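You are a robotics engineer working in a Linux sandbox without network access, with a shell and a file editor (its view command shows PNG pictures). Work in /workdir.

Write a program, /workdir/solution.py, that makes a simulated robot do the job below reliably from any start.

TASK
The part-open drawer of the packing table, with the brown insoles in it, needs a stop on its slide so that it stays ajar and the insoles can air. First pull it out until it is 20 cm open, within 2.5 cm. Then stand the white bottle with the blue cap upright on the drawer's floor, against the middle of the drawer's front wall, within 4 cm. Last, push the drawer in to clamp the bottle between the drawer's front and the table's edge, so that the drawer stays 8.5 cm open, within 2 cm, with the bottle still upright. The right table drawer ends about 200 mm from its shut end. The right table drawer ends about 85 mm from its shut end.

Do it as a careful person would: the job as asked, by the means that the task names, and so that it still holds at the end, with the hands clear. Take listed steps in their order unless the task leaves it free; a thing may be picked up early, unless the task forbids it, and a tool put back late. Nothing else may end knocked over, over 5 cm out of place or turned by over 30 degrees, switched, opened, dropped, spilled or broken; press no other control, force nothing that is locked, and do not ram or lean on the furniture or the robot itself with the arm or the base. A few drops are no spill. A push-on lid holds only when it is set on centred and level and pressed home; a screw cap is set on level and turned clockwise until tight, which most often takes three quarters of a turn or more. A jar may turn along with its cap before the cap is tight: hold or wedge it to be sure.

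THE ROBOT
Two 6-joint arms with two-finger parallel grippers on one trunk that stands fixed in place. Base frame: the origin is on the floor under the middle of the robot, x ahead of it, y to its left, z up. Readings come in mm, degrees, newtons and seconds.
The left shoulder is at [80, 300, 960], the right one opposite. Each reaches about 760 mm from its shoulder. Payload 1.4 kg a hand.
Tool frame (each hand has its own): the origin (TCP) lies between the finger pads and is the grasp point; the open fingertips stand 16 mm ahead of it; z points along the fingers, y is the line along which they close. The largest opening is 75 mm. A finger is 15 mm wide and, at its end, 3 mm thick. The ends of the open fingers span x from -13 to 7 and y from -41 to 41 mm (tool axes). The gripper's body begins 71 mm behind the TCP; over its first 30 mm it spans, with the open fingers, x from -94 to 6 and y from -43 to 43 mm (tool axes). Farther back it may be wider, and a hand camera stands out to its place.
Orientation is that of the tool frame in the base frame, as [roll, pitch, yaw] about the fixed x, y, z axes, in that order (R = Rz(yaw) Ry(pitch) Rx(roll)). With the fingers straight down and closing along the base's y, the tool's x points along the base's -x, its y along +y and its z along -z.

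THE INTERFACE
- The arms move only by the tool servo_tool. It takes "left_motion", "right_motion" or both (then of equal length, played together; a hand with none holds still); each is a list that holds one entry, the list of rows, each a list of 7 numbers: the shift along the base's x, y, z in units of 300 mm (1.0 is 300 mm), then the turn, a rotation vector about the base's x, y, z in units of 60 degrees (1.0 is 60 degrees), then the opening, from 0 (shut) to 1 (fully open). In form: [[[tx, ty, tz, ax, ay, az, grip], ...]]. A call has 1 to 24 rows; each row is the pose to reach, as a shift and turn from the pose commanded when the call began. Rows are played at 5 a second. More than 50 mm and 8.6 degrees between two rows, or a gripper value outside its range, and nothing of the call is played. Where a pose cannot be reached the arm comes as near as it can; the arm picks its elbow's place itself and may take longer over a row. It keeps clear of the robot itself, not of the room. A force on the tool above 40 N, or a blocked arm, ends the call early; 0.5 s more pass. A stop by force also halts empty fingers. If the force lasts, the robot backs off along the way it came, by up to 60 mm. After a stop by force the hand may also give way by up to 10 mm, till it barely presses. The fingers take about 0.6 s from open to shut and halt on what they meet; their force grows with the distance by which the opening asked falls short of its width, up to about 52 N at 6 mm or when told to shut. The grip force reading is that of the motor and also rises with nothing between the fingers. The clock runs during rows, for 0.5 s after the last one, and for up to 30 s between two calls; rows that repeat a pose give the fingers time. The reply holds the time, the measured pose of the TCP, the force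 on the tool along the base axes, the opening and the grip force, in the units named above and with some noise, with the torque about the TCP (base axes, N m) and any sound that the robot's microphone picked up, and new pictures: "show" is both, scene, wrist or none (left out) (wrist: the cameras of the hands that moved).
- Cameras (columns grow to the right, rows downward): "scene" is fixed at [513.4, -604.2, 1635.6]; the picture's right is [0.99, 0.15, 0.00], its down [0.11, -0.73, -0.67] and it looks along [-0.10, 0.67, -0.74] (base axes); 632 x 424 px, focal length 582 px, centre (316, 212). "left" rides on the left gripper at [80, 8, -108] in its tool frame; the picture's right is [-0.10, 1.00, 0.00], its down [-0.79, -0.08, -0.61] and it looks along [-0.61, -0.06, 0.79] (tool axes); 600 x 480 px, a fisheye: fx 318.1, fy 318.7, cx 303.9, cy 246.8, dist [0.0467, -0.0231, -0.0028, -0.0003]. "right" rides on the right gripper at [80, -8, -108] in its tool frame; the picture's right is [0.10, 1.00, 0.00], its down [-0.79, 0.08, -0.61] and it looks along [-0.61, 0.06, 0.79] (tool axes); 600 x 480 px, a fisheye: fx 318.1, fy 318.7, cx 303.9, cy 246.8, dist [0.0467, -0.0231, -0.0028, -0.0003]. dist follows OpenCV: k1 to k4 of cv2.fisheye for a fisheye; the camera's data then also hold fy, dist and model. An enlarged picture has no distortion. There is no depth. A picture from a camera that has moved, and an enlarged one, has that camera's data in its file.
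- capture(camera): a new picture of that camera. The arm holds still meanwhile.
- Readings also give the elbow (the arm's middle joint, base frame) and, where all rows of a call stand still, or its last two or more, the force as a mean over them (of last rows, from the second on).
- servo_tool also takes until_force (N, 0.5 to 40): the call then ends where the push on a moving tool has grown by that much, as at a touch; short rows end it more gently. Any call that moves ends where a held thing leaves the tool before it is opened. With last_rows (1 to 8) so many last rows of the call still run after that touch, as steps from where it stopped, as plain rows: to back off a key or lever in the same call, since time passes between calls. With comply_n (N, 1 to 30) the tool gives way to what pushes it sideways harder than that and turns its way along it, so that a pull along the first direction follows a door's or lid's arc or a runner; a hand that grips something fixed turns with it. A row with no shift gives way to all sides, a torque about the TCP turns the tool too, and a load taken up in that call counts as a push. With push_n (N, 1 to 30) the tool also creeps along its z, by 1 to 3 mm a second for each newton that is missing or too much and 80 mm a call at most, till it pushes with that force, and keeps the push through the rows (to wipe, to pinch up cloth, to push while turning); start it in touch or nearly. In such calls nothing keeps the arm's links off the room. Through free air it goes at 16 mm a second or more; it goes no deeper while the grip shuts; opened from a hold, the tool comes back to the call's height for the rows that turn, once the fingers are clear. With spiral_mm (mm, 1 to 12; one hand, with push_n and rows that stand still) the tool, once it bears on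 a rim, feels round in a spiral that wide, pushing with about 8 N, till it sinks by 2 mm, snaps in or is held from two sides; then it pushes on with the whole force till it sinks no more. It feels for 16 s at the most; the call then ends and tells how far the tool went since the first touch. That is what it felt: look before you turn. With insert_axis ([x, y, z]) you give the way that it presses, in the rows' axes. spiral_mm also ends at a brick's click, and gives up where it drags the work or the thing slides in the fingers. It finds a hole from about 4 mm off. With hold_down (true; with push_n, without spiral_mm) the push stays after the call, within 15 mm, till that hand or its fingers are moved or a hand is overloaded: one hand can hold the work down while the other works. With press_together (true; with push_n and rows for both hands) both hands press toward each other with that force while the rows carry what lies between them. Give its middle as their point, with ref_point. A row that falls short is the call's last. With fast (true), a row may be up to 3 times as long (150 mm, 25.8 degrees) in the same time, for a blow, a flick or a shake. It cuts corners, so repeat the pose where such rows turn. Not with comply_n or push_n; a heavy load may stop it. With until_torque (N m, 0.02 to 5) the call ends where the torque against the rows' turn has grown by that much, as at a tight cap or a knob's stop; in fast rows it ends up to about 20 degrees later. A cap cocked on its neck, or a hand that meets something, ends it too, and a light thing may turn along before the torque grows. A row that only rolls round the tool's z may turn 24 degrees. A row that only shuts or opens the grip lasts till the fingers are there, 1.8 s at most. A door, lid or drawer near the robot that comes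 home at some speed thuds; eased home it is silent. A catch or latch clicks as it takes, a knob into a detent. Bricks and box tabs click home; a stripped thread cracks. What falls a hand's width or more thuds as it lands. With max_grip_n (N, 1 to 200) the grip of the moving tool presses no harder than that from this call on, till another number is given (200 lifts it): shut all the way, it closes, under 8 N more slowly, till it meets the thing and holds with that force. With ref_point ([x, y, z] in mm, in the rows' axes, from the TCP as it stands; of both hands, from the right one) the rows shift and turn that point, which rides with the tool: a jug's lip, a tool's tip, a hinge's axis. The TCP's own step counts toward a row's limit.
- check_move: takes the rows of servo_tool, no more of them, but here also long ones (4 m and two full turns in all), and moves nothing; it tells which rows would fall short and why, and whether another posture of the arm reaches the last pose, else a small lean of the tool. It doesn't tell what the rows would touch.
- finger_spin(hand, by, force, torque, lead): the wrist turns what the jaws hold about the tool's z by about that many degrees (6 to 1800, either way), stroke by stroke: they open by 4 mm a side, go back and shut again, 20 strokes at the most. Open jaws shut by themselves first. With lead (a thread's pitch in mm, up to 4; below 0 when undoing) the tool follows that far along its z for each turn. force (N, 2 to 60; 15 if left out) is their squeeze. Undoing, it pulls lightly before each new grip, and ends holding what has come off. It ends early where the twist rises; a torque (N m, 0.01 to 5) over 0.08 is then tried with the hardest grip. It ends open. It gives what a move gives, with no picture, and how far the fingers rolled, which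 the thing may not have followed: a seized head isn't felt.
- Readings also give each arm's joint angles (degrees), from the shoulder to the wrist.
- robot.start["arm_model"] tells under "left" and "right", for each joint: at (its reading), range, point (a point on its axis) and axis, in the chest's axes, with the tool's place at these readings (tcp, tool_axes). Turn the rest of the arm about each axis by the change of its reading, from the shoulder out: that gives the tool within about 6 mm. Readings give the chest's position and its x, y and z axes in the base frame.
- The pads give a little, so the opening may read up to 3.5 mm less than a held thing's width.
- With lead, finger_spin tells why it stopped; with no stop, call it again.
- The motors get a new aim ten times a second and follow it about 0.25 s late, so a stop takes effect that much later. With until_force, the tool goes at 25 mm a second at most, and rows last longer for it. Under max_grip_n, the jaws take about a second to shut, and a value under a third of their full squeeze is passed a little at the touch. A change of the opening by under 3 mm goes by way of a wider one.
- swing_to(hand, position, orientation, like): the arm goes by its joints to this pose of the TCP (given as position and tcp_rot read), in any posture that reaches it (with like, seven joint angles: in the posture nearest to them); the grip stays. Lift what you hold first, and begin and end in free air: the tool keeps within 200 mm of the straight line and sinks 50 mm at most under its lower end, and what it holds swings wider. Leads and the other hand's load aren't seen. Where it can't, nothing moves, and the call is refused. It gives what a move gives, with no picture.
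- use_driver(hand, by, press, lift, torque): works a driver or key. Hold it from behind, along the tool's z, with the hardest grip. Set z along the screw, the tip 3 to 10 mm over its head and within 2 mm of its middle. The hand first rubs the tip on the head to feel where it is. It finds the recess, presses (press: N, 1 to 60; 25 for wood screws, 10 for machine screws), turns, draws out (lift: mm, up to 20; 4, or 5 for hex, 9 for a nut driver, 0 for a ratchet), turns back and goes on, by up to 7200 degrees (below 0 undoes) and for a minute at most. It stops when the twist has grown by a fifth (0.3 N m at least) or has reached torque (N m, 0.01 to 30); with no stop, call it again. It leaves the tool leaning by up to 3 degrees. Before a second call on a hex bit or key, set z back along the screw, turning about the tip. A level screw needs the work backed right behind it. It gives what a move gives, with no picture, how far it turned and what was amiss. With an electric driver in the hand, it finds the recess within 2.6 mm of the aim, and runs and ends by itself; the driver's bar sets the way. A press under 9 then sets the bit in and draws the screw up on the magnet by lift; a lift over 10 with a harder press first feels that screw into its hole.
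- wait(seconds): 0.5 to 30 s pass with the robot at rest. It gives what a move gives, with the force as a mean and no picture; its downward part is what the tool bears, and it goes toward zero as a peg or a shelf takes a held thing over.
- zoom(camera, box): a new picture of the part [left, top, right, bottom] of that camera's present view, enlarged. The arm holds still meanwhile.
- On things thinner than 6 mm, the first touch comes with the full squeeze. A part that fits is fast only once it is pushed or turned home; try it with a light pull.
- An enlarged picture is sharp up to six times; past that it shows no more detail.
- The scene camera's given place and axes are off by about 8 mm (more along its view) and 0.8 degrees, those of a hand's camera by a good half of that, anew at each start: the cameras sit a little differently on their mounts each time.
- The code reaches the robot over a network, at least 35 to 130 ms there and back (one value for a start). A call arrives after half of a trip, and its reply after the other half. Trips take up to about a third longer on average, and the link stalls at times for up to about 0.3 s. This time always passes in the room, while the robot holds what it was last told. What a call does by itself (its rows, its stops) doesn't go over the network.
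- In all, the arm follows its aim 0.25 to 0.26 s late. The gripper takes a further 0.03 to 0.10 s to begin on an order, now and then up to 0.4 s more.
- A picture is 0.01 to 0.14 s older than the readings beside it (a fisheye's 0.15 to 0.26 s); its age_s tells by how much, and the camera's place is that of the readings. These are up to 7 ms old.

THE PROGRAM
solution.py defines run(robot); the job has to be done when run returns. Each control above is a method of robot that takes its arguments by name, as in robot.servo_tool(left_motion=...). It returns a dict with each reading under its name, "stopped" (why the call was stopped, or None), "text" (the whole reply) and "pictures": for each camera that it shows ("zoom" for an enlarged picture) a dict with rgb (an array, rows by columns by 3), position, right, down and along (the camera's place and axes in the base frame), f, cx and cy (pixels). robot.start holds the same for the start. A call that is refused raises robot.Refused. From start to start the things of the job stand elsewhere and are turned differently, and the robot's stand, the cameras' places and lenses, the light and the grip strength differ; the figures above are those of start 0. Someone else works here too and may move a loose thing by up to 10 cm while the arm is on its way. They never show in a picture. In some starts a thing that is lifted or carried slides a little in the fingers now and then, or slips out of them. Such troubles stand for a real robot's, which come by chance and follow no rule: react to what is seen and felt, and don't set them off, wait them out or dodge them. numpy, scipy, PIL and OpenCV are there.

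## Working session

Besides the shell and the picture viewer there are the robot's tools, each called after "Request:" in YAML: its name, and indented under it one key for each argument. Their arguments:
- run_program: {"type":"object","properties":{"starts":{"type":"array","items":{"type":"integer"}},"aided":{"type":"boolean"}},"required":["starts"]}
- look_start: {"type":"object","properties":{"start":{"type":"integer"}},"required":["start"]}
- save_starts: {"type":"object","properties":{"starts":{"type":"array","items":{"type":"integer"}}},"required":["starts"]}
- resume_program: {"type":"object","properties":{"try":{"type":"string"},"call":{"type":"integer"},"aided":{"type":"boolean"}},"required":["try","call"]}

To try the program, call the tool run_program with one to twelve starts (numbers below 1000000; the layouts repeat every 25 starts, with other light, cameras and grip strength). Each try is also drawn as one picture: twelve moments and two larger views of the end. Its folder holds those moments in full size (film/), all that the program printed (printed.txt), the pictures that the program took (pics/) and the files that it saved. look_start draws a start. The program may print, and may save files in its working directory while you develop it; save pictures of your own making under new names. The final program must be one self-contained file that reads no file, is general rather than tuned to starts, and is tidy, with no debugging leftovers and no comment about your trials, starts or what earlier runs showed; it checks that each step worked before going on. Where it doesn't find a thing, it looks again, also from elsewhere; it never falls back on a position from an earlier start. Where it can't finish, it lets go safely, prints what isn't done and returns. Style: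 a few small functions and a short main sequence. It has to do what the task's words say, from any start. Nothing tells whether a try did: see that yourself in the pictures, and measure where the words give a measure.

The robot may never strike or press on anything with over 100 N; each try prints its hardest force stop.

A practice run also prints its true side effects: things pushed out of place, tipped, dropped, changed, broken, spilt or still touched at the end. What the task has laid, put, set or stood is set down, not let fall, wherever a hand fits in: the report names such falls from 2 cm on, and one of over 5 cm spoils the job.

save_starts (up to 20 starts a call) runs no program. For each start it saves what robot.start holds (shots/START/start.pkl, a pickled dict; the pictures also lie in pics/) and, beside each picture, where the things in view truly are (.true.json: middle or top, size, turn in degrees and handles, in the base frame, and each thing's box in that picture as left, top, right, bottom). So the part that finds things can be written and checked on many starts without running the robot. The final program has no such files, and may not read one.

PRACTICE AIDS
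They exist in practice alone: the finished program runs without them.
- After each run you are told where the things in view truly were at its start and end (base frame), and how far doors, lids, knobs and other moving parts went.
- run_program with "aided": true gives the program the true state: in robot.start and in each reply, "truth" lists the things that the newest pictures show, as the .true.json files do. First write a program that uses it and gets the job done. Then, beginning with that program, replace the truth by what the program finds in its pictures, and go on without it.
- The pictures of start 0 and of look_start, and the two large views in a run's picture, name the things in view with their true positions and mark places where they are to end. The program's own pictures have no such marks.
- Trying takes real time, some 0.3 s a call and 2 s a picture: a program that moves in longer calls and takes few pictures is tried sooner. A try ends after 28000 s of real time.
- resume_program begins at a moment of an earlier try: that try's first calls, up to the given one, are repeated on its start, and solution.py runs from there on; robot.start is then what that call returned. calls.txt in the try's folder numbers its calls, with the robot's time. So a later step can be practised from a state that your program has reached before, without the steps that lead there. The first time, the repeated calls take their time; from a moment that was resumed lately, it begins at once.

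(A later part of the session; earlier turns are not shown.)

View /workdir/pics/sheet0.png

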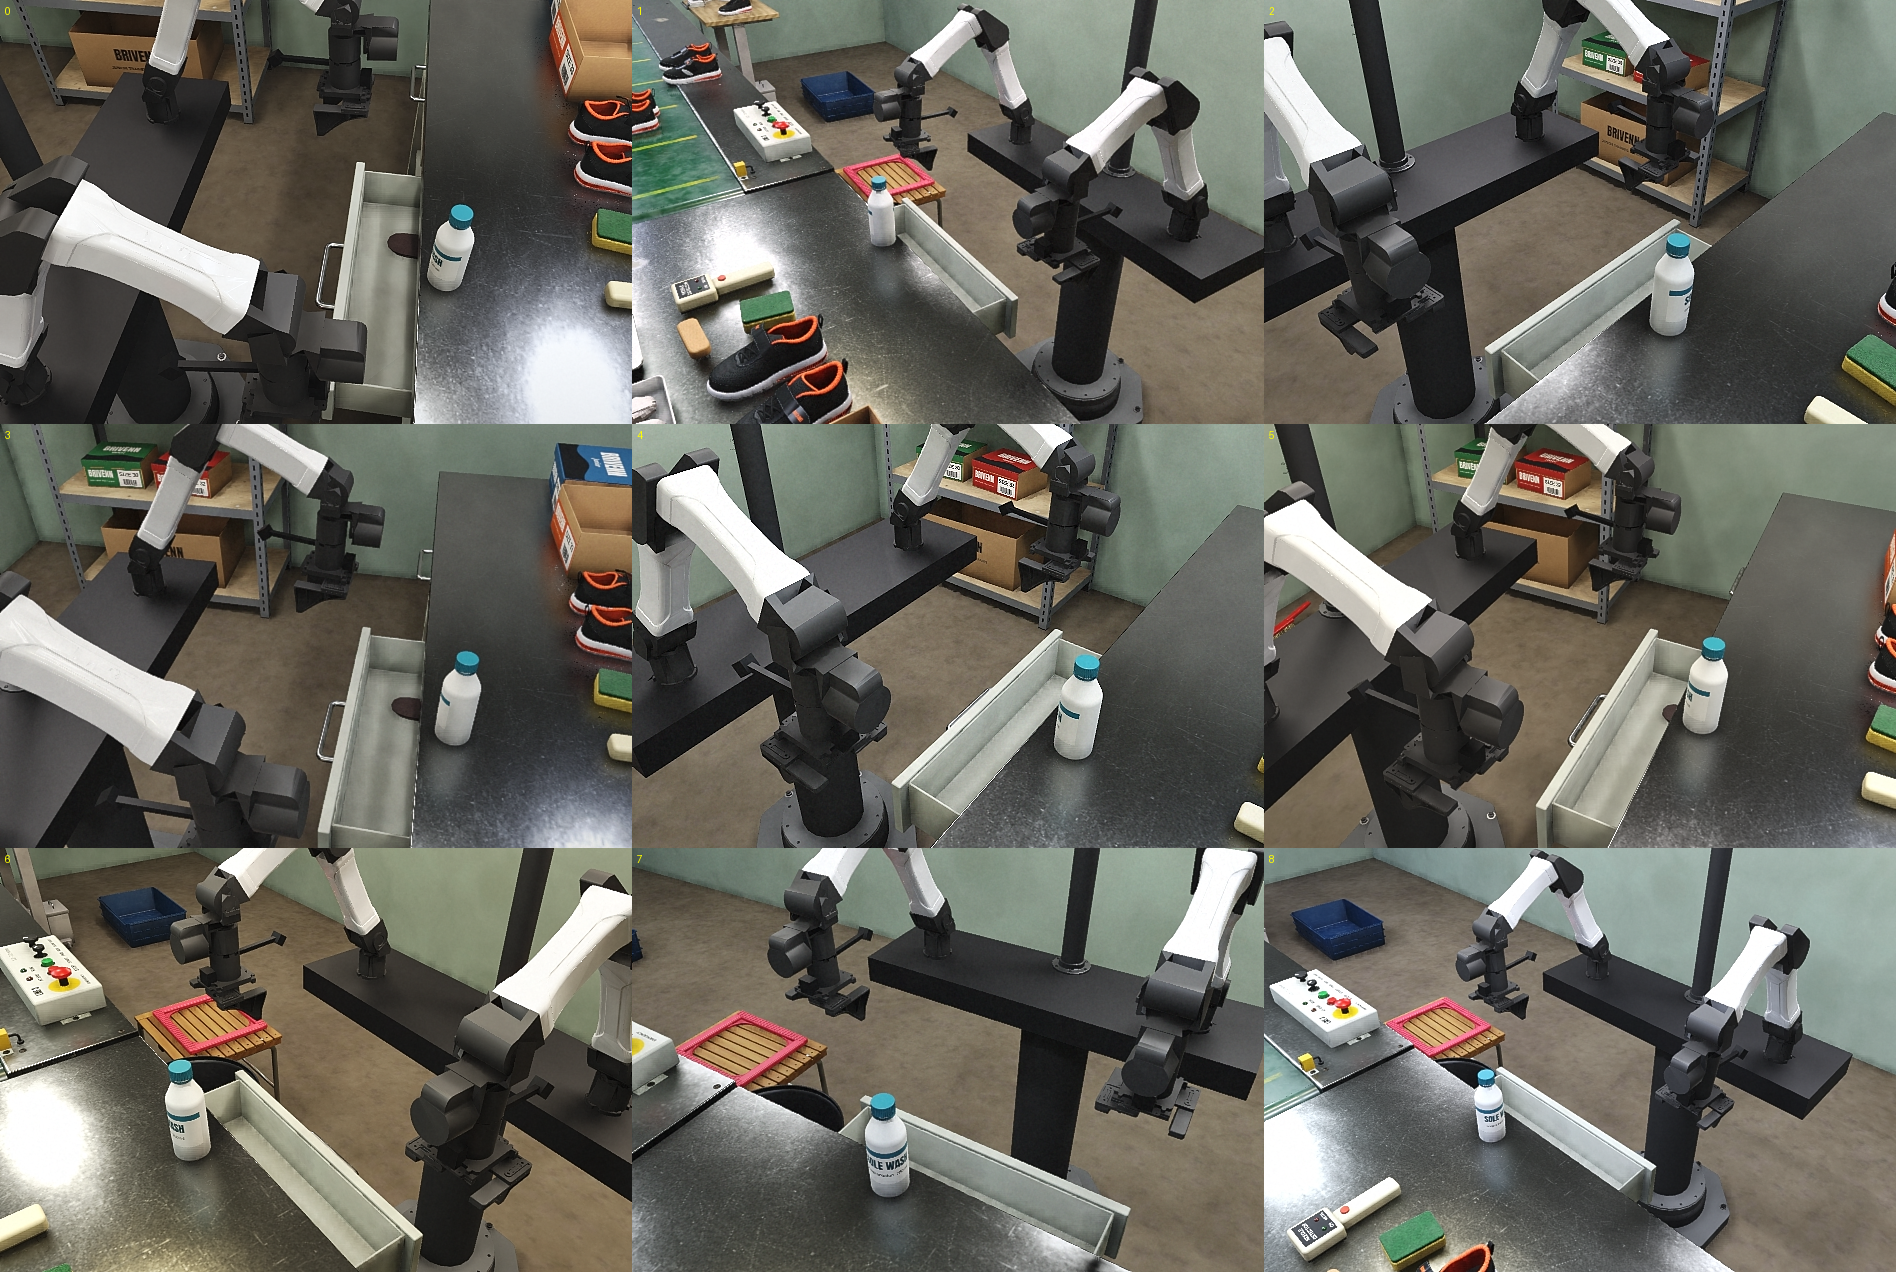

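View /workdir/pics/sheet9.png

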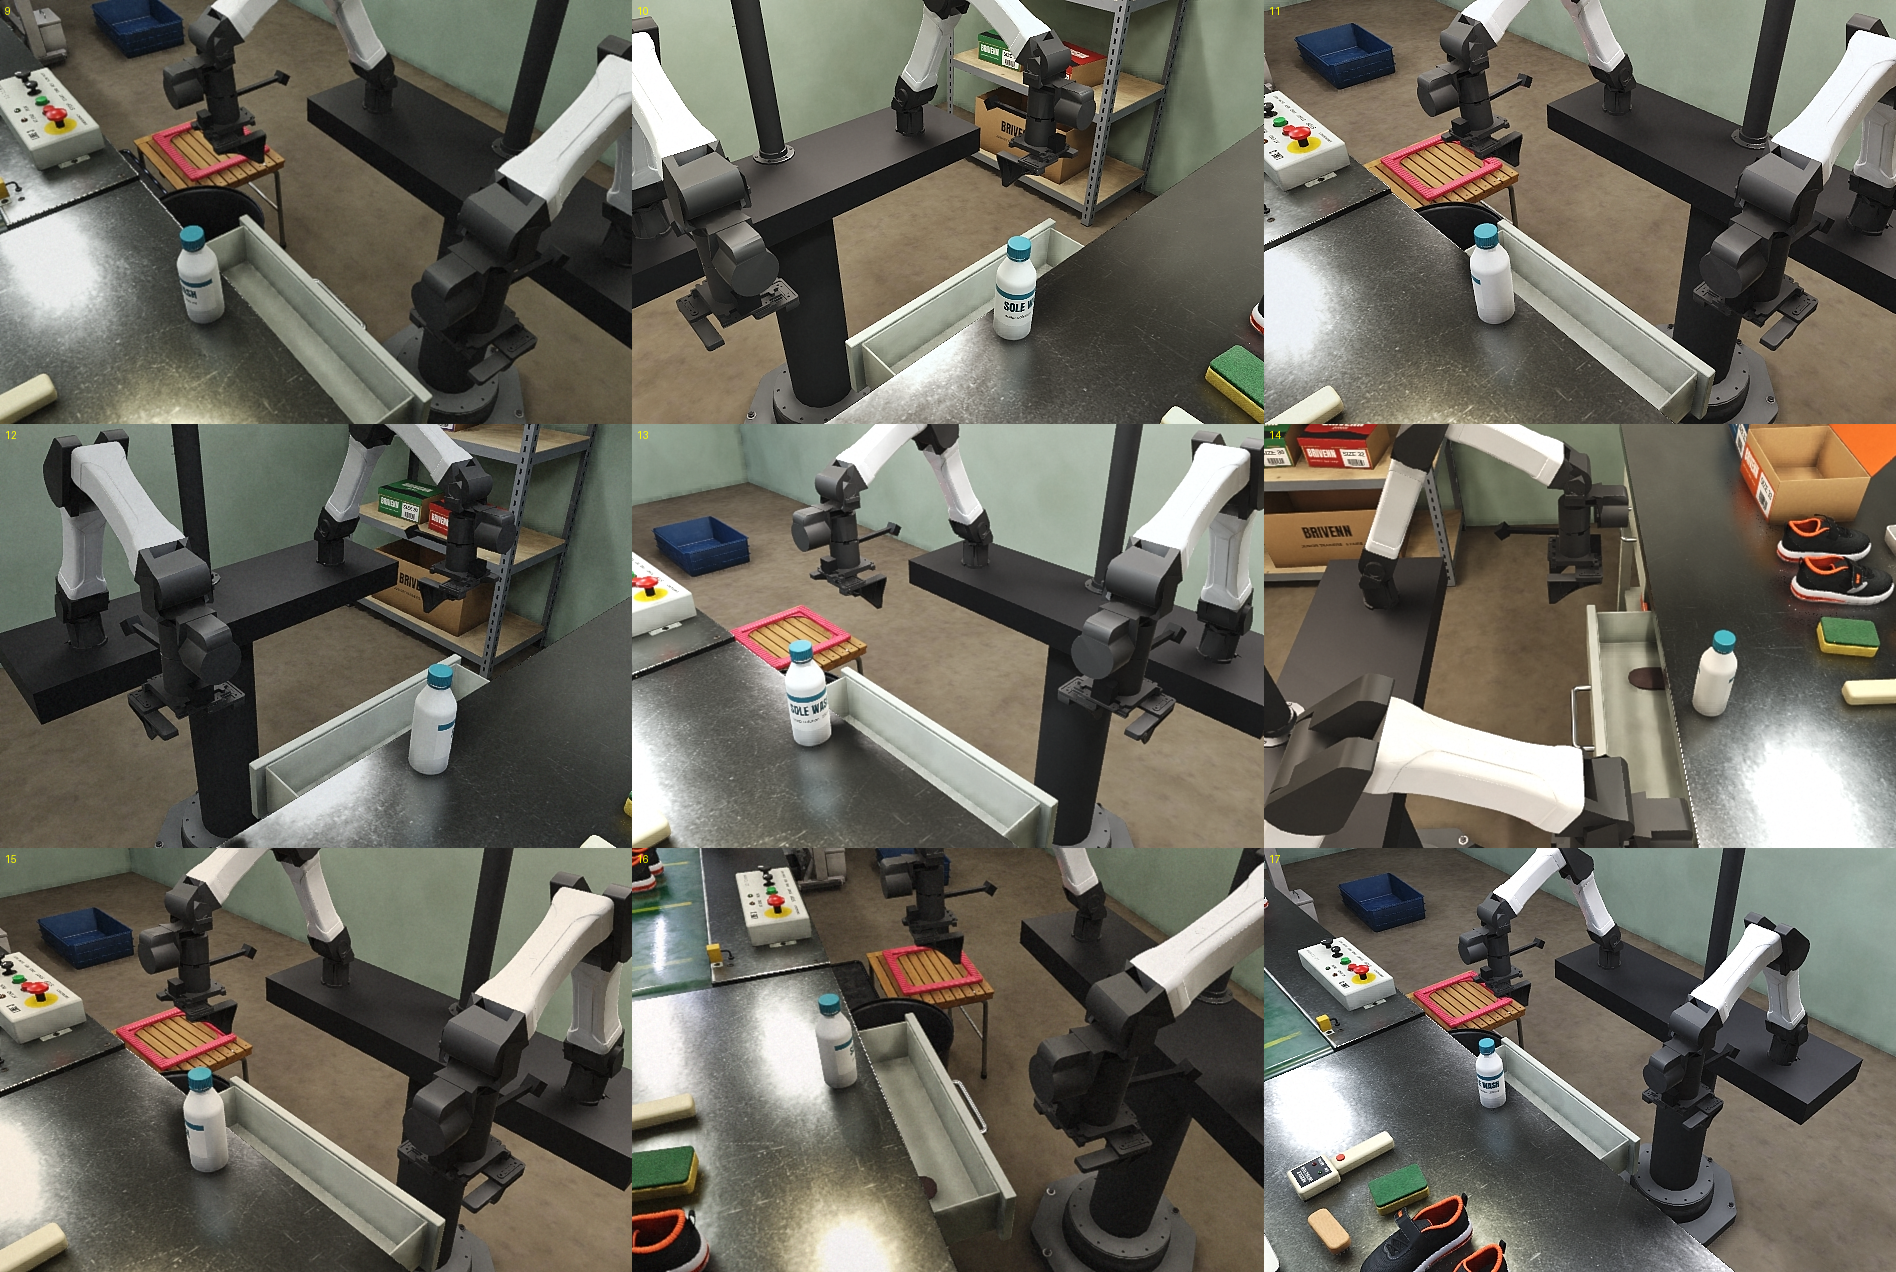

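View /workdir/pics/sheet18.png

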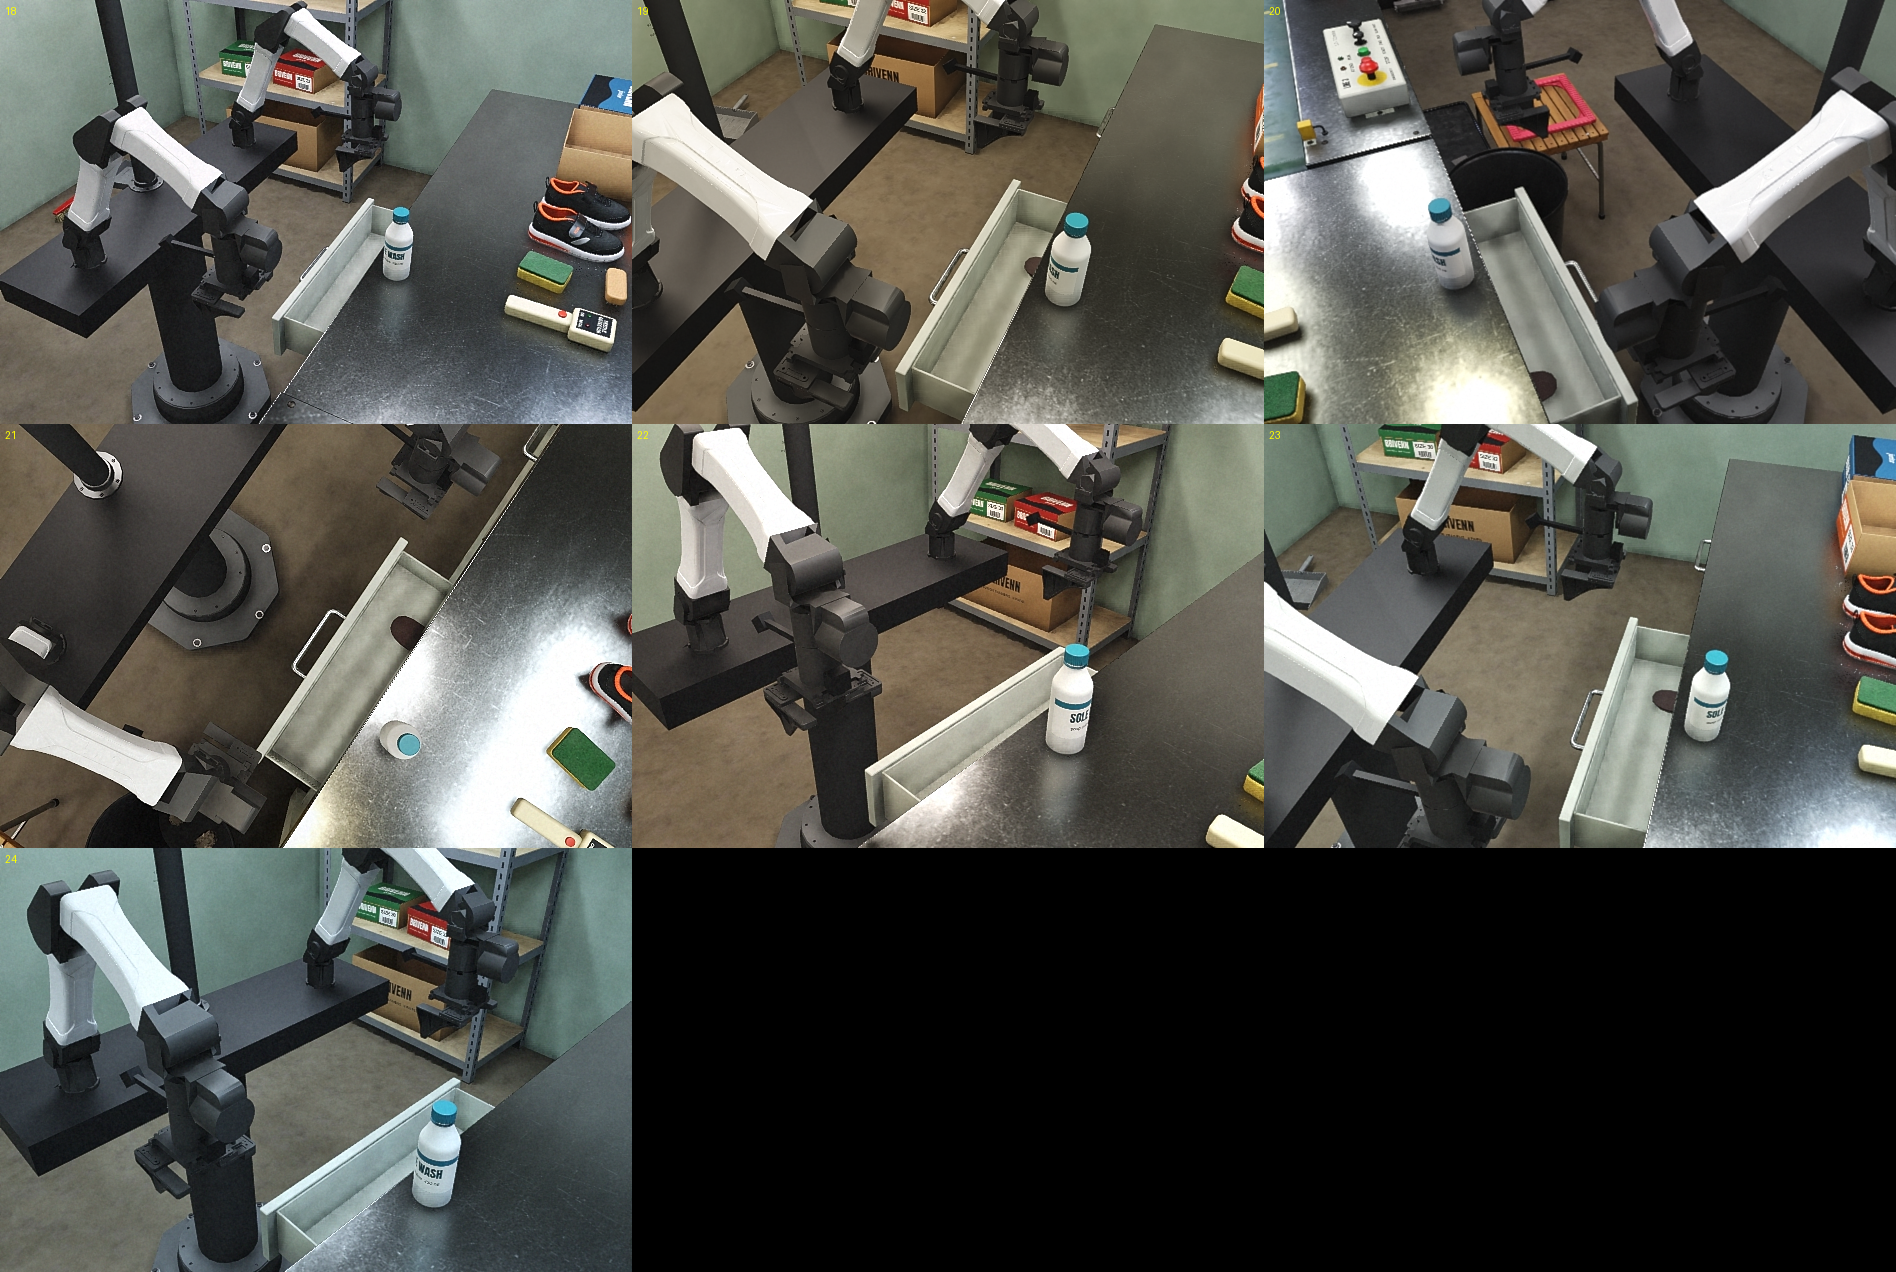

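```bash
cd /workdir; mkdir -p dev; cat > dev/kin.py <<'E'
import pickle,numpy as np
from scipy.spatial.transform import Rotation as Rot
from scipy.optimize import least_squares
st=pickle.load(open('/workdir/shots/0/start.pkl','rb'))
M=st['arm_model']
def fk(hand,q,allp=False):
    m=M[hand]; R=np.eye(3); t=np.zeros(3); pts=[]
    for i in range(7):
        a=np.array(m['axis'][i]); p=np.array(m['point'][i])
        pts.append(R@p+t+[0,0,960])
        if not a.any(): continue
        Ri=Rot.from_rotvec(a/np.linalg.norm(a)*np.radians(q[i]-m['at'][i])).as_matrix()
        t=t+R@(p-Ri@p); R=R@Ri
    P=R@np.array(m['tcp'])+t+[0,0,960]; RR=R@np.array(m['tool_axes']).T
    return (P,RR,pts) if allp else (P,RR)
def tool(yaw,dip,roll=0):
    D=np.diag([-1.,1,-1])
    return Rot.from_euler('z',yaw,degrees=True).as_matrix()@Rot.from_euler('y',dip-90,degrees=True).as_matrix()@D@Rot.from_euler('z',roll,degrees=True).as_matrix()
def ik(hand,P,R,q0=None):
    m=M[hand]; idx=[0,1,3,4,5,6]
    lo=np.array(m['range'])[idx,0]; hi=np.array(m['range'])[idx,1]
    def f(x):
        q=np.zeros(7); q[idx]=x
        p,r=fk(hand,q)
        return np.r_[p-P,200*Rot.from_matrix(r@R.T).as_rotvec()]
    x0=np.array(m['at'] if q0 is None else q0)[idx]
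    s=least_squares(f,x0,bounds=(lo,hi))
    q=np.zeros(7); q[idx]=s.x
    return q,np.linalg.norm(s.fun)
if __name__=='__main__':
    np.set_printoptions(precision=0,suppress=True)
    for hx,hy in[(322,-20),(322,80),(482,80),(540,80),(540,-20)]:
        for hand,yaw in(('right',90),('left',-90)):
            print('handle',hand,hx,hy,*ik(hand,[hx,hy,745],tool(yaw,90)))
    for b in [(616,-17),(656,-88),(660,30),(701,23),(717,-8),(760,30),(800,0),(760,100)]:
      for dip in (0,10,20,30,40):
        yaw=np.degrees(np.arctan2(b[1]+300,b[0]-60))
        print('bottle',b,dip,*ik('right',[*b,990],tool(yaw,dip)),*ik('right',[*b,945],tool(yaw,dip)))
    for b in [(404,30),(454,-20),(504,80)]:
      for dip in (0,10,20,30,40):
        yaw=np.degrees(np.arctan2(b[1]+300,b[0]-60))
        print('place',b,dip,*ik('right',[*b,855],tool(yaw,dip)),*ik('right',[*b,855],tool(0,dip)))
E
python3 dev/kin.py
```

```text
handle right 322 -20 [ 51.  48.   0.  93.  39.  90. -39.] 2.936315029586086e-13
handle left 322 -20 [ 54.  54.   0.  81.  45.  90. -36.] 1.6318951589923666e-12
handle right 322 80 [ 58.  66.   0.  58.  57.  90. -32.] 2.9186719251413415e-13
handle left 322 80 [ 45.  40.   0. 108.  32.  90. -45.] 4.2846444318982375e-13
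handle right 482 80 [ 45.  87.   0.  14.  70.  90. -46.] 39.744577177360576
handle left 482 80 [ 32.  65.   0.  58.  57.  90. -58.] 3.885336057602521e-13
handle right 540 80 [ 41.  87.   0.  14.  64.  90. -50.] 66.47257027098381
handle left 540 80 [ 29.  87.   0.  14.  77.  90. -61.] 7.772125617239956
handle right 540 -20 [ 34.  87.   0.  14.  73.  90. -57.] 27.608609913526877
handle left 540 -20 [ 37.  87.   0.  14.  70.  90. -54.] 42.37507516595595
bottle (616, -17) 0 [ 27.  36.   0. 102. -48.  90.   0.] 3.77070605289195e-13 [ 27.  42.   0. 104. -56.  90.   0.] 1.1870371716288989e-11
bottle (616, -17) 10 [ 27.  33.   0.  95. -28.  90.   0.] 1.1624408210325101e-13 [ 27.  38.   0.  99. -37.  90.   0.] 2.3765014393428693e-13
bottle (616, -17) 20 [27. 34.  0. 84. -9. 90.  0.] 9.338483581298481e-14 [ 27.  38.   0.  89. -17.  90.   0.] 8.332028914284886e-13
bottle (616, -17) 30 [27. 39.  0. 69. 12. 90.  0.] 2.805517601267451e-13 [27. 41.  0. 76.  3. 90.  0.] 1.4723721121858946e-12
bottle (616, -17) 40 [27. 49.  0. 44. 37. 90.  0.] 3.662512684422854e-13 [27. 48.  0. 57. 25. 90.  0.] 6.317974740292511e-12
bottle (656, -88) 0 [ 20.  37.   0.  99. -46.  90.   0.] 3.083321457201339e-13 [ 20.  43.   0. 101. -54.  90.   0.] 6.55100356952922e-13
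bottle (656, -88) 10 [ 20.  35.   0.  92. -27.  90.   0.] 1.7135119448747012e-11 [ 20.  40.   0.  96. -36.  90.   0.] 4.265249431085309e-14
bottle (656, -88) 20 [20. 36.  0. 81. -7. 90.  0.] 1.0456496408781553e-13 [ 20.  40.   0.  86. -16.  90.   0.] 1.259540299499665e-13
bottle (656, -88) 30 [20. 41.  0. 65. 14. 90.  0.] 3.388048506948997e-13 [20. 43.  0. 73.  5. 90.  0.] 2.353194665600254e-13
bottle (656, -88) 40 [20. 53.  0. 36. 40. 90.  0.] 2.6182876519245386e-13 [20. 51.  0. 52. 28. 90.  0.] 2.6052793634890873e-13
bottle (660, 30) 0 [ 29.  48.   0.  81. -38.  90.   0.] 2.0757713708474382e-13 [ 29.  52.   0.  83. -45.  90.   0.] 4.717719078658865e-13
bottle (660, 30) 10 [ 29.  47.   0.  72. -19.  90.   0.] 2.553783547350162e-13 [ 29.  50.   0.  76. -27.  90.   0.] 1.594792515890206e-11
bottle (660, 30) 20 [29. 50.  0. 57.  3. 90.  0.] 2.505514339742104e-13 [29. 52.  0. 64. -6. 90.  0.] 1.5841320951540913e-12
bottle (660, 30) 30 [29. 64.  0. 24. 33. 90.  0.] 1.2791368676612609e-11 [29. 59.  0. 43. 18. 90.  0.] 2.341750542508085e-13
bottle (660, 30) 40 [29. 68.  0. 14. 43. 90.  0.] 24.600217165518618 [29. 72.  0. 14. 41. 90.  0.] 14.185691243705401
bottle (701, 23) 0 [ 27.  55.   0.  66. -31.  90.   0.] 2.7705067081384153e-13 [ 27.  60.   0.  69. -38.  90.   0.] 1.752856875779401e-13
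bottle (701, 23) 10 [ 27.  56.   0.  55. -11.  90.   0.] 3.839421811482686e-13 [ 27.  59.   0.  60. -19.  90.   0.] 3.898799325596378e-13
bottle (701, 23) 20 [27. 64.  0. 31. 15. 90.  0.] 1.4653664487247733e-10 [27. 63.  0. 44.  4. 90.  0.] 2.4768591334563283e-13
bottle (701, 23) 30 [27. 71.  0. 14. 31. 90.  0.] 20.119633841758596 [27. 75.  0. 14. 29. 90.  0.] 10.705975778707128
bottle (701, 23) 40 [27. 70.  0. 14. 37. 90.  0.] 45.27939182855669 [27. 74.  0. 14. 35. 90.  0.] 35.58425151459607
bottle (717, -8) 0 [ 24.  56.   0.  65. -31.  90.   0.] 5.017385317217329e-13 [ 24.  60.   0.  68. -38.  90.   0.] 1.6831693845050598e-13
bottle (717, -8) 10 [ 24.  56.   0.  55. -11.  90.   0.] 3.3620739760134803e-13 [ 24.  59.   0.  60. -19.  90.   0.] 2.6872356587674536e-13
bottle (717, -8) 20 [24. 65.  0. 29. 16. 90.  0.] 2.3604579690340655e-13 [24. 63.  0. 42.  4. 90.  0.] 2.365088808389862e-13
bottle (717, -8) 30 [24. 71.  0. 14. 31. 90.  0.] 20.909203786493514 [24. 75.  0. 14. 29. 90.  0.] 11.524507845178992
bottle (717, -8) 40 [24. 70.  0. 14. 37. 90.  0.] 46.03884347466928 [24. 74.  0. 14. 35. 90.  0.] 36.36956744092235
bottle (760, 30) 0 [25. 82.  0. 14. -6. 90.  0.] 2.4728034003529347 [ 25.  82.   0.  23. -15.  90.   0.] 6.4376895201975e-13
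bottle (760, 30) 10 [25. 79.  0. 14.  5. 90.  0.] 17.878410413526893 [25. 83.  0. 14.  2. 90.  0.] 11.638687003309993
bottle (760, 30) 20 [25. 76.  0. 14. 14. 90.  0.] 37.364078438732804 [25. 80.  0. 14. 11. 90.  0.] 30.01087852312438
bottle (760, 30) 30 [25. 75.  0. 14. 21. 90.  0.] 59.25373391981525 [25. 78.  0. 14. 18. 90.  0.] 51.227561431606
bottle (760, 30) 40 [25. 73.  0. 14. 27. 90. -0.] 82.68286349060574 [25. 77.  0. 14. 25. 90. -0.] 74.216319538802
bottle (800, 0) 0 [22. 83.  0. 14. -9. 90.  0.] 25.52021611969825 [ 22.  88.   0.  14. -13.  90.   0.] 21.99960431661125
bottle (800, 0) 10 [22. 80.  0. 14.  1. 90.  0.] 39.03247900339676 [22. 84.  0. 14. -2. 90.  0.] 33.57634383483466
bottle (800, 0) 20 [22. 78.  0. 14.  9. 90.  0.] 56.932849991907936 [22. 82.  0. 14.  7. 90.  0.] 50.27531626329114
bottle (800, 0) 30 [22. 76.  0. 14. 16. 90.  0.] 77.60162510539715 [22. 80.  0. 14. 14. 90.  0.] 70.18172428323575
bottle (800, 0) 40 [22. 75.  0. 14. 23. 90. -0.] 100.09496786418875 [22. 78.  0. 14. 21. 90. -0.] 92.16588540631162
bottle (760, 100) 0 [ 30.  83.   0.  14. -10.  90.   0.] 32.8531506076265 [ 30.  88.   0.  14. -13.  90.   0.] 29.517944459731453
bottle (760, 100) 10 [30. 81.  0. 14. -0. 90.  0.] 45.82732406882544 [30. 85.  0. 14. -3. 90.  0.] 40.596140724712
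bottle (760, 100) 20 [30. 78.  0. 14.  8. 90.  0.] 63.237362154236656 [30. 82.  0. 14.  6. 90.  0.] 56.79028577597124
bottle (760, 100) 30 [30. 76.  0. 14. 15. 90. -0.] 83.5107688537281 [30. 80.  0. 14. 13. 90.  0.] 76.27827082131218
bottle (760, 100) 40 [30. 75.  0. 14. 21. 90. -0.] 105.69327225200625 [30. 79.  0. 14. 19. 90. -0.] 97.93158905920671
place (404, 30) 0 [ 44.  40.   0. 142. -88.  90.   0.] 12.762385960008602 [ 62.  48.   0. 126. -84. 152.   0.] 4.993850360084395e-13
place (404, 30) 10 [ 44.  34.   0. 141. -75.  90.   0.] 6.136770395794034e-11 [ 60.  38.   0. 125. -53. 149.  17.] 1.577403773092015e-13
place (404, 30) 20 [ 44.  27.   0. 137. -53.  90.   0.] 1.8806122153991308e-12 [ 58.  32.   0. 120. -27. 143.  29.] 1.9202967484844357e-13
place (404, 30) 30 [ 44.  23.   0. 129. -32.  90.   0.] 1.7735568951024677e-13 [ 56.  30.   0. 113.  -7. 136.  37.] 2.0554450407417612e-13
place (404, 30) 40 [ 44.  23.   0. 119. -13.  90.   0.] 3.8721671952410364e-13 [ 53.  30.   0. 105.   9. 128.  41.] 2.6059739160284964e-13
place (454, -20) 0 [ 35.  41.   0. 140. -88.  90.   0.] 10.911486462110627 [ 51.  47.   0. 130. -87. 141.   0.] 1.7735333261510383e-13
place (454, -20) 10 [ 35.  34.   0. 140. -74.  90.   0.] 2.755701470419427e-11 [ 50.  37.   0. 129. -61. 139.  12.] 2.585136322788075e-13
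place (454, -20) 20 [ 35.  27.   0. 135. -53.  90.   0.] 3.6570866694669346e-13 [ 48.  31.   0. 124. -37. 134.  21.] 5.126089785670411e-13
place (454, -20) 30 [ 35.  24.   0. 128. -32.  90.   0.] 3.7631190126508876e-13 [ 46.  28.   0. 117. -16. 128.  27.] 4.566911190276513e-13
place (454, -20) 40 [ 35.  25.   0. 118. -12.  90.   0.] 6.088292514430772e-13 [ 44.  29.   0. 108.   2. 122.  31.] 2.808591103366169e-13
place (504, 80) 0 [ 41.  52.   0. 114. -76.  90.   0.] 3.501841413156607e-13 [ 54.  58.   0.  98. -67. 144.   0.] 1.2715330820564968e-13
place (504, 80) 10 [ 41.  46.   0. 113. -58.  90.   0.] 2.7186720024913957e-13 [ 53.  51.   0.  97. -42. 142.  13.] 1.3495022117156457e-11
place (504, 80) 20 [ 41.  42.   0. 107. -39.  90.   0.] 1.719033834709036e-13 [ 51.  48.   0.  91. -19. 137.  23.] 1.9396095519448864e-13
place (504, 80) 30 [ 41.  41.   0.  98. -19.  90.   0.] 3.445291768505698e-13 [ 50.  48.   0.  82.   2. 131.  31.] 3.88893119464401e-13
place (504, 80) 40 [41. 43.  0. 86.  1. 90.  0.] 2.646201594276352e-13 [ 48.  51.   0.  69.  21. 125.  35.] 2.6834872066556716e-13
```

```bash
cd /workdir; cat > dev/base.py <<'E'
import pickle, numpy as np
from scipy.spatial.transform import Rotation as Rot
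LOG=[]
def tool(yaw,dip,roll=0):
    D=np.diag([-1.,1,-1])
    return Rot.from_euler('z',yaw,degrees=True).as_matrix()@Rot.from_euler('y',dip-90,degrees=True).as_matrix()@D@Rot.from_euler('z',roll,degrees=True).as_matrix()
class Arm:
    def __init__(s,robot,hand):
        s.robot=robot; s.hand=hand; s.r=robot.start; s.grip=1.0
    @property
    def p(s): return np.array(s.r[s.hand+'_position'],float)
    @property
    def R(s): return Rot.from_euler('xyz',s.r[s.hand+'_tcp_rot'],degrees=True).as_matrix()
    def step(s,d,rv=(0,0,0),grip=None,mm=30,hold=1,**k):
        d=np.array(d,float); rv=np.array(rv,float)
        if grip is not None: s.grip=grip
        n=int(max(1,np.ceil(np.linalg.norm(d)/mm),np.ceil(np.linalg.norm(rv)/7)))
        n=min(n,24-hold)
        rows=[[*(d*i/n/300),*(rv*i/n/60),s.grip] for i in range(1,n+1)]
        rows+=[rows[-1]]*hold
        s.r=s.robot.servo_tool(**{s.hand+'_motion':[[list(map(float,r)) for r in rows]]},**k)
        h=s.hand
        print(h,'t',s.r['time'],'p',s.r[h+'_position'],'rot',s.r[h+'_tcp_rot'],'F',s.r[h+'_ft_force'],'gap',s.r[h+'_finger_gap'],s.r[h+'_grip_force'],'q',s.r[h+'_joint angles'],s.r['stopped'])
        return s.r
    def go(s,p,R=None,**k):
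        rv=(0,0,0) if R is None else Rot.from_matrix(R@s.R.T).as_rotvec(degrees=True)
        print('go',np.round(p,1))
        return s.step(np.array(p)-s.p,rv,**k)
def keep(name,r):
    LOG.append((name,r)); pickle.dump(LOG,open('log.pkl','wb'))
def truth(r,name):
    return [t for t in r['truth'] if t['name']==name][0]
E
cat > dev/e1.py <<'E'
def run(robot):
    print(robot.start['truth'])
    keep('start',robot.start)
    T=robot.start['truth']
    if isinstance(T,dict): T=T['things']
    h=np.array([t for t in T if t['name']=='right table drawer'][0]['handles'][0])
    b=np.array([t for t in T if t['name']=='sole wash bottle'][0]['centre'])
    keep('zb',robot.zoom(camera='scene',box=[400,190,520,300]))
    keep('zh',robot.zoom(camera='scene',box=[300,150,450,330]))
    a=Arm(robot,'right')
    for i,(p,R) in enumerate([([h[0],-200,960],tool(30,70)),([h[0]-30,h[1]-40,960],tool(0,70)),([h[0],h[1]-40,930],tool(45,70)),([h[0],h[1]-30,900],tool(90,70)),([h[0]-10,h[1],830],tool(90,70)),
         ([h[0],h[1]-100,960],tool(45,50)),([b[0]-150,b[1]-75,990],tool(27,20)),([b[0]-60,b[1]-30,990],tool(27,20))]):
        a.go(p,R); keep(f'v{i}',a.go(p,R,show='both'))
    print(a.r['text'])
E
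cat dev/base.py dev/e1.py > solution.py
```

```text
(no output)
```

Request:
run_program:
  starts: [0]
  aided: true

```text
start 0: the program ran to its end; ended at 24 s after 18 calls; force stops 0; side effects: none; picture: runs/004_start0/film.png
truly, at the start (base frame, mm): right table drawer middle [609.0, 30.0, 732.0], slid to 140.0 (shut 0.0, open 340.0); sole wash bottle middle [639.0, -18.0, 919.0], turned -101.0 degrees; right insole middle [645.0, 149.0, 709.0], turned -92.0 degrees; right insole middle [651.0, 151.0, 706.0], turned -89.0 degrees; lid middle [639.0, -18.0, 993.0], turned -101.0 degrees; emergency stop button middle [679.0, -572.0, 929.0], slid to 0.0 (shut 0.0, open 8.0); red stop button middle [679.0, -638.0, 912.0], slid to -0.0 (shut 0.0, open 4.0)
truly, at the end (base frame, mm): right table drawer middle [609.0, 30.0, 732.0], slid to 140.0 (shut 0.0, open 340.0); sole wash bottle middle [639.0, -18.0, 919.0], turned -101.0 degrees; inside of the right drawer top [683.0, 30.0, 704.0], turned -90.0 degrees; lid middle [639.0, -18.0, 993.0], turned -101.0 degrees; right insole middle [645.0, 149.0, 709.0], turned -92.0 degrees; left insole middle [752.0, -79.0, 706.0], turned -90.0 degrees; right insole middle [651.0, 151.0, 706.0], turned -89.0 degrees; left insole middle [758.0, 39.0, 706.0], turned -90.0 degrees; sponge middle [940.0, 110.0, 856.0]; detector power button middle [992.0, -20.0, 872.0], slid to -0.0 (shut 0.0, open 3.0)
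truly, parts that move: right table drawer slides from 0 (shut) to 340 (open) mm: 140 at the start, 140 to 140 on the way, 140 at the end; emergency stop button slides from 0 (shut) to 8 (open) mm: 0 at the start, 0 to 0 on the way, 0 at the end; red stop button slides from 0 (shut) to 4 (open) mm: -0 at the start, -0 to -0 on the way, -0 at the end; detector power button slides from 0 (shut) to 3 (open) mm: -0 at the start, -0 to -0 on the way, -0 at the end
 -134.9] F [-8.8, -6.1, -2.6] gap 74.9 0.1 q [37.8, 37.3, 0.0, 66.8, 56.4, 87.4, -6.9] None
go [432.   0. 900.]
right t 12.0 p [433.9, 0.5, 899.7] rot [-179.9, 19.8, -90.1] F [-0.5, -0.7, 0.5] gap 74.9 0.1 q [37.4, 43.6, 0.0, 62.0, 62.0, 74.5, -50.8] None
go [432.   0. 900.]
right t 13.0 p [433.3, 0.6, 898.6] rot [179.8, 20.1, -89.9] F [-0.3, 1.2, 0.9] gap 74.9 0.1 q [37.3, 43.6, 0.0, 62.2, 61.9, 74.0, -51.1] None
go [422.  30. 830.]
right t 14.4 p [422.7, 29.7, 835.2] rot [-179.7, 20.6, -89.6] F [-1.5, -1.2, 1.3] gap 74.9 0.1 q [40.8, 47.7, 0.0, 69.6, 48.8, 74.6, -47.7] None
go [422.  30. 830.]
right t 15.4 p [422.3, 30.2, 830.2] rot [-179.6, 20.2, -89.9] F [-0.2, -1.0, 1.3] gap 74.9 0.0 q [41.0, 48.2, 0.0, 69.9, 48.1, 75.2, -47.2] None
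go [432. -70. 960.]
right t 17.6 p [431.1, -70.1, 949.9] rot [178.9, 38.8, -135.2] F [3.6, 1.6, 2.6] gap 74.9 0.0 q [28.9, 12.6, 0.0, 103.0, 27.0, 79.0, -12.6] None
go [432. -70. 960.]
right t 18.6 p [431.5, -70.9, 957.9] rot [179.6, 39.8, -135.4] F [0.9, 1.0, -0.1] gap 74.9 0.0 q [28.9, 11.5, 0.0, 103.0, 26.9, 79.6, -12.2] None
go [489. -93. 990.]
right t 20.6 p [488.5, -91.1, 992.3] rot [-179.5, 69.9, -152.4] F [2.5, 1.5, -0.3] gap 74.9 0.1 q [25.5, 3.9, 0.0, 125.0, -18.8, 88.5, -0.7] None
go [489. -93. 990.]
right t 21.6 p [489.7, -93.5, 991.9] rot [-179.8, 70.2, -153.0] F [2.0, 1.6, 1.8] gap 74.9 0.1 q [25.2, 3.9, 0.0, 125.4, -19.5, 88.5, -0.6] None
go [579. -48. 990.]
right t 23.3 p [576.0, -48.9, 994.3] rot [-179.8, 71.2, -152.9] F [-6.1, -2.1, -0.8] gap 74.9 0.0 q [25.7, 23.3, 0.0, 101.1, -15.6, 88.9, -0.5] None
go [579. -48. 990.]
right t 24.4 p [579.3, -47.6, 989.3] rot [179.9, 69.8, -153.1] F [-7.3, -2.3, -2.3] gap 74.9 0.0 q [25.6, 24.6, 0.0, 99.1, -13.6, 88.6, -0.5] None
time: 24.4
left_position: [393.8, 299.6, 891.6]
left_tcp_rot: [-179.6, -0.8, 179.8]
left_ft_force: [0.4, 1.1, -0.5]
left_wrist_torque: [-0.01, 0.02, 0.0]
left_finger_gap: 74.9
left_grip_force: 0.1
left_joint angles: [-0.1, 26.4, 0.0, 92.3, 62.1, 89.6, -0.3]
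left_elbow: [196.9, 299.7, 1196.0]
right_position: [579.3, -47.6, 989.3]
right_tcp_rot: [179.9, 69.8, -153.1]
right_ft_force: [-7.3, -2.3, -2.3]
right_wrist_torque: [0.01, -0.09, -0.07]
right_finger_gap: 74.9
right_grip_force: 0.0
right_joint angles: [25.6, 24.6, 0.0, 99.1, -13.6, 88.6, -0.5]
right_elbow: [176.9, -244.1, 1200.0]
right joints allow a turn about the tool's z of: [120.0, -110.0]
chest position: [-0.1, -0.1, 959.8]
chest axes: [[1.0, 0.0, 0.0], [0.0, 1.0, 0.0], [0.0, 0.0, 1.0]]
```

```bash
cd /workdir; ls -R runs/004_start0; cat runs/004_start0/printed.txt | cut -c1-220 | head -30; cat runs/004_start0/calls.txt
```

```text
runs/004_start0:
calls.txt
film
film.png
log.pkl
pics
printed.txt
solution.py

runs/004_start0/film:
00_0s.png
01_3s.png
02_6s.png
03_6s.png
04_10s.png
05_13s.png
06_15s.png
07_19s.png
08_22s.png
09_22s.png
10_24s.png
11_24s.png

runs/004_start0/pics:
000_left.json
000_left.png
000_right.json
000_right.png
000_scene.json
000_scene.png
001_zoom.json
001_zoom.png
002_zoom.json
002_zoom.png
004_right.json
004_right.png
004_scene.json
004_scene.png
006_right.json
006_right.png
006_scene.json
006_scene.png
008_right.json
008_right.png
008_scene.json
008_scene.png
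010_right.json
010_right.png
010_scene.json
010_scene.png
012_right.json
012_right.png
012_scene.json
012_scene.png
014_right.json
014_right.png
014_scene.json
014_scene.png
016_right.json
016_right.png
016_scene.json
016_scene.png
018_right.json
018_right.png
018_scene.json
018_scene.png
[{'name': 'right table drawer', 'centre': [609.0, 30.0, 732.0], 'handles': [[432.0, 30.0, 745.0]], 'moves': 'slides', 'axis': [-1.0, 0.0, 0.0], 'now': 140.0, 'shut_open': [0.0, 340.0]}, {'name': 'sole wash bottle', 'cent
go [ 432. -200.  960.]
right t 2.2 p [428.4, -202.0, 953.2] rot [179.7, 18.3, -150.5] F [1.3, 0.2, -1.3] gap 74.9 0.1 q [14.3, 17.0, 0.0, 90.7, 54.7, 85.0, -14.4] None
go [ 432. -200.  960.]
right t 3.2 p [431.4, -200.8, 959.3] rot [180.0, 20.0, -150.0] F [-0.2, -0.1, -1.5] gap 74.9 0.1 q [14.4, 16.1, 0.0, 90.7, 54.0, 84.8, -14.8] None
go [402. -10. 960.]
right t 5.5 p [404.6, -8.3, 971.4] rot [179.9, 21.7, -179.3] F [1.4, -0.2, 1.1] gap 74.9 0.1 q [42.0, 33.0, 0.0, 63.5, 66.7, 104.1, 39.1] None
go [402. -10. 960.]
right t 6.5 p [403.2, -9.3, 961.6] rot [-179.8, 20.5, 179.9] F [-3.1, -3.8, -1.1] gap 74.9 0.0 q [41.8, 33.7, 0.0, 64.5, 66.4, 103.7, 40.1] None
go [432. -10. 930.]
right t 8.7 p [430.5, -9.8, 930.6] rot [-179.4, 19.9, -135.2] F [-2.1, -1.2, 1.0] gap 74.9 0.0 q [38.0, 36.8, 0.0, 66.9, 56.4, 88.3, -6.3] None
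go [432. -10. 930.]
right t 9.8 p [431.2, -9.8, 927.6] rot [179.9, 19.7, -134.9] F [-8.8, -6.1, -2.6] gap 74.9 0.1 q [37.8, 37.3, 0.0, 66.8, 56.4, 87.4, -6.9] None
go [432.   0. 900.]
right t 12.0 p [433.9, 0.5, 899.7] rot [-179.9, 19.8, -90.1] F [-0.5, -0.7, 0.5] gap 74.9 0.1 q [37.4, 43.6, 0.0, 62.0, 62.0, 74.5, -50.8] None
go [432.   0. 900.]
right t 13.0 p [433.3, 0.6, 898.6] rot [179.8, 20.1, -89.9] F [-0.3, 1.2, 0.9] gap 74.9 0.1 q [37.3, 43.6, 0.0, 62.2, 61.9, 74.0, -51.1] None
go [422.  30. 830.]
right t 14.4 p [422.7, 29.7, 835.2] rot [-179.7, 20.6, -89.6] F [-1.5, -1.2, 1.3] gap 74.9 0.1 q [40.8, 47.7, 0.0, 69.6, 48.8, 74.6, -47.7] None
go [422.  30. 830.]
right t 15.4 p [422.3, 30.2, 830.2] rot [-179.6, 20.2, -89.9] F [-0.2, -1.0, 1.3] gap 74.9 0.0 q [41.0, 48.2, 0.0, 69.9, 48.1, 75.2, -47.2] None
go [432. -70. 960.]
right t 17.6 p [431.1, -70.1, 949.9] rot [178.9, 38.8, -135.2] F [3.6, 1.6, 2.6] gap 74.9 0.0 q [28.9, 12.6, 0.0, 103.0, 27.0, 79.0, -12.6] None
go [432. -70. 960.]
right t 18.6 p [431.5, -70.9, 957.9] rot [179.6, 39.8, -135.4] F [0.9, 1.0, -0.1] gap 74.9 0.0 q [28.9, 11.5, 0.0, 103.0, 26.9, 79.6, -12.2] None
go [489. -93. 990.]
right t 20.6 p [488.5, -91.1, 992.3] rot [-179.5, 69.9, -152.4] F [2.5, 1.5, -0.3] gap 74.9 0.1 q [25.5, 3.9, 0.0, 125.0, -18.8, 88.5, -0.7] None
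go [489. -93. 990.]
right t 21.6 p [489.7, -93.5, 991.9] rot [-179.8, 70.2, -153.0] F [2.0, 1.6, 1.8] gap 74.9 0.1 q [25.2, 3.9, 0.0, 125.4, -19.5, 88.5, -0.6] None
go [579. -48. 990.]
1 0.1 s zoom
2 0.2 s zoom
3 2.2 s servo_tool
4 3.2 s servo_tool
5 5.5 s servo_tool
6 6.5 s servo_tool
7 8.7 s servo_tool
8 9.8 s servo_tool
9 12.0 s servo_tool
10 13.0 s servo_tool
11 14.4 s servo_tool
12 15.4 s servo_tool
13 17.6 s servo_tool
14 18.6 s servo_tool
15 20.6 s servo_tool
16 21.6 s servo_tool
17 23.3 s servo_tool
18 24.4 s servo_tool
```

View /workdir/runs/004_start0/film.png

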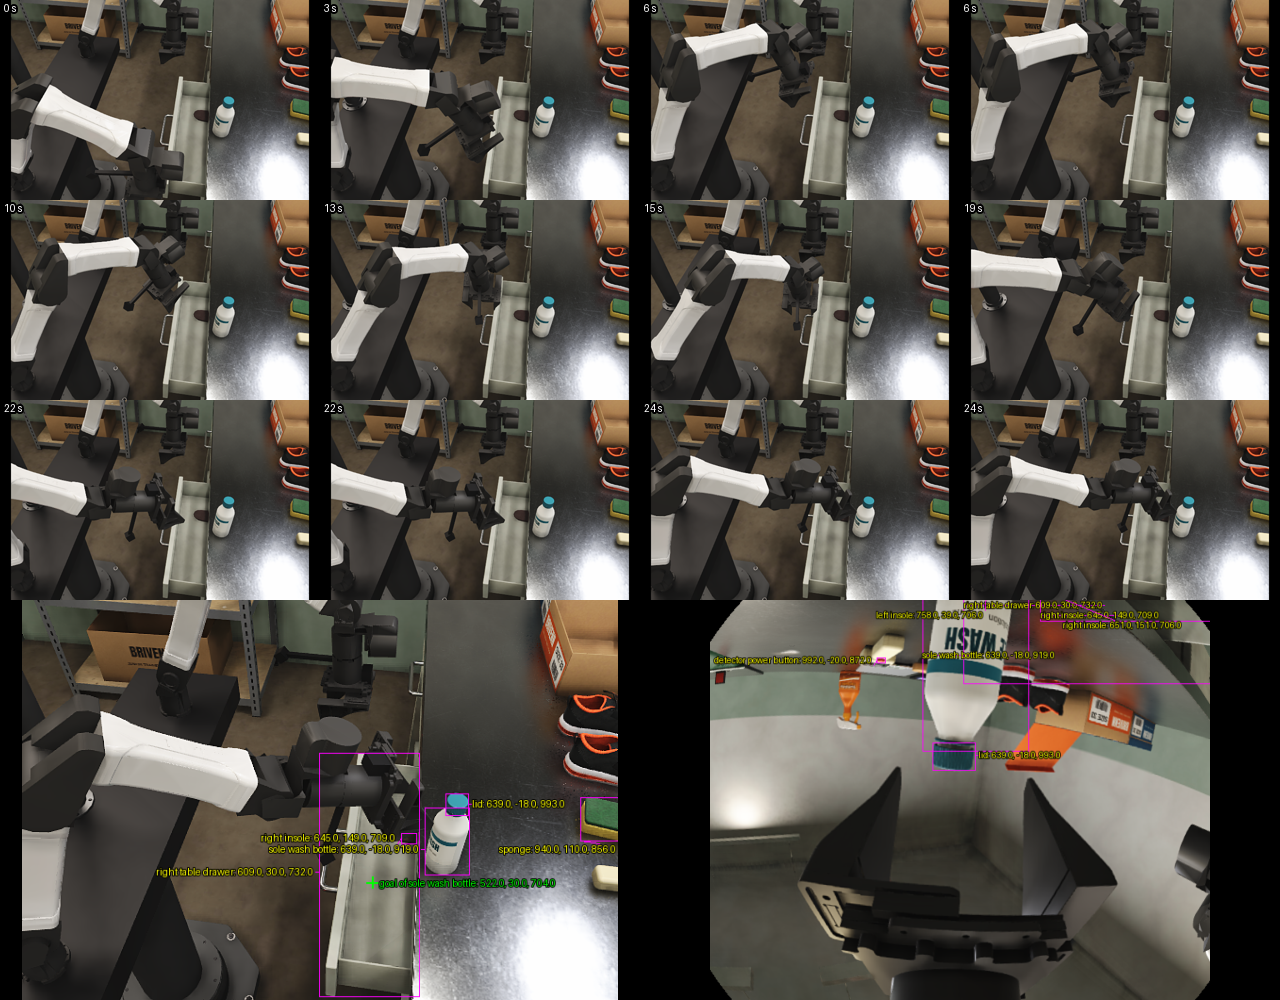

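```bash
cd /workdir; cat > dev/sheet.py <<'E'
import sys
from PIL import Image, ImageDraw
def sheet(files,out,cols=3,w=600):
    ims=[Image.open(f).convert('RGB') for f in files]
    ims=[i.resize((w,int(i.height*w/i.width))) for i in ims]
    h=max(i.height for i in ims)
    S=Image.new('RGB',(w*cols,h*((len(ims)+cols-1)//cols)))
    for k,(i,f) in enumerate(zip(ims,files)):
        ImageDraw.Draw(i).text((3,3),'/'.join(f.split('/')[-3:]),fill='yellow')
        S.paste(i,((k%cols)*w,(k//cols)*h))
    S.save(out)
if __name__=='__main__': sheet(sys.argv[4:],sys.argv[1],int(sys.argv[2]),int(sys.argv[3]))
E
python3 dev/sheet.py pics/a.png 3 600 runs/004_start0/pics/0{04,06,08,10,12,14,16,18}_right.png runs/004_start0/pics/001_zoom.png
```

```text
(no output)
```

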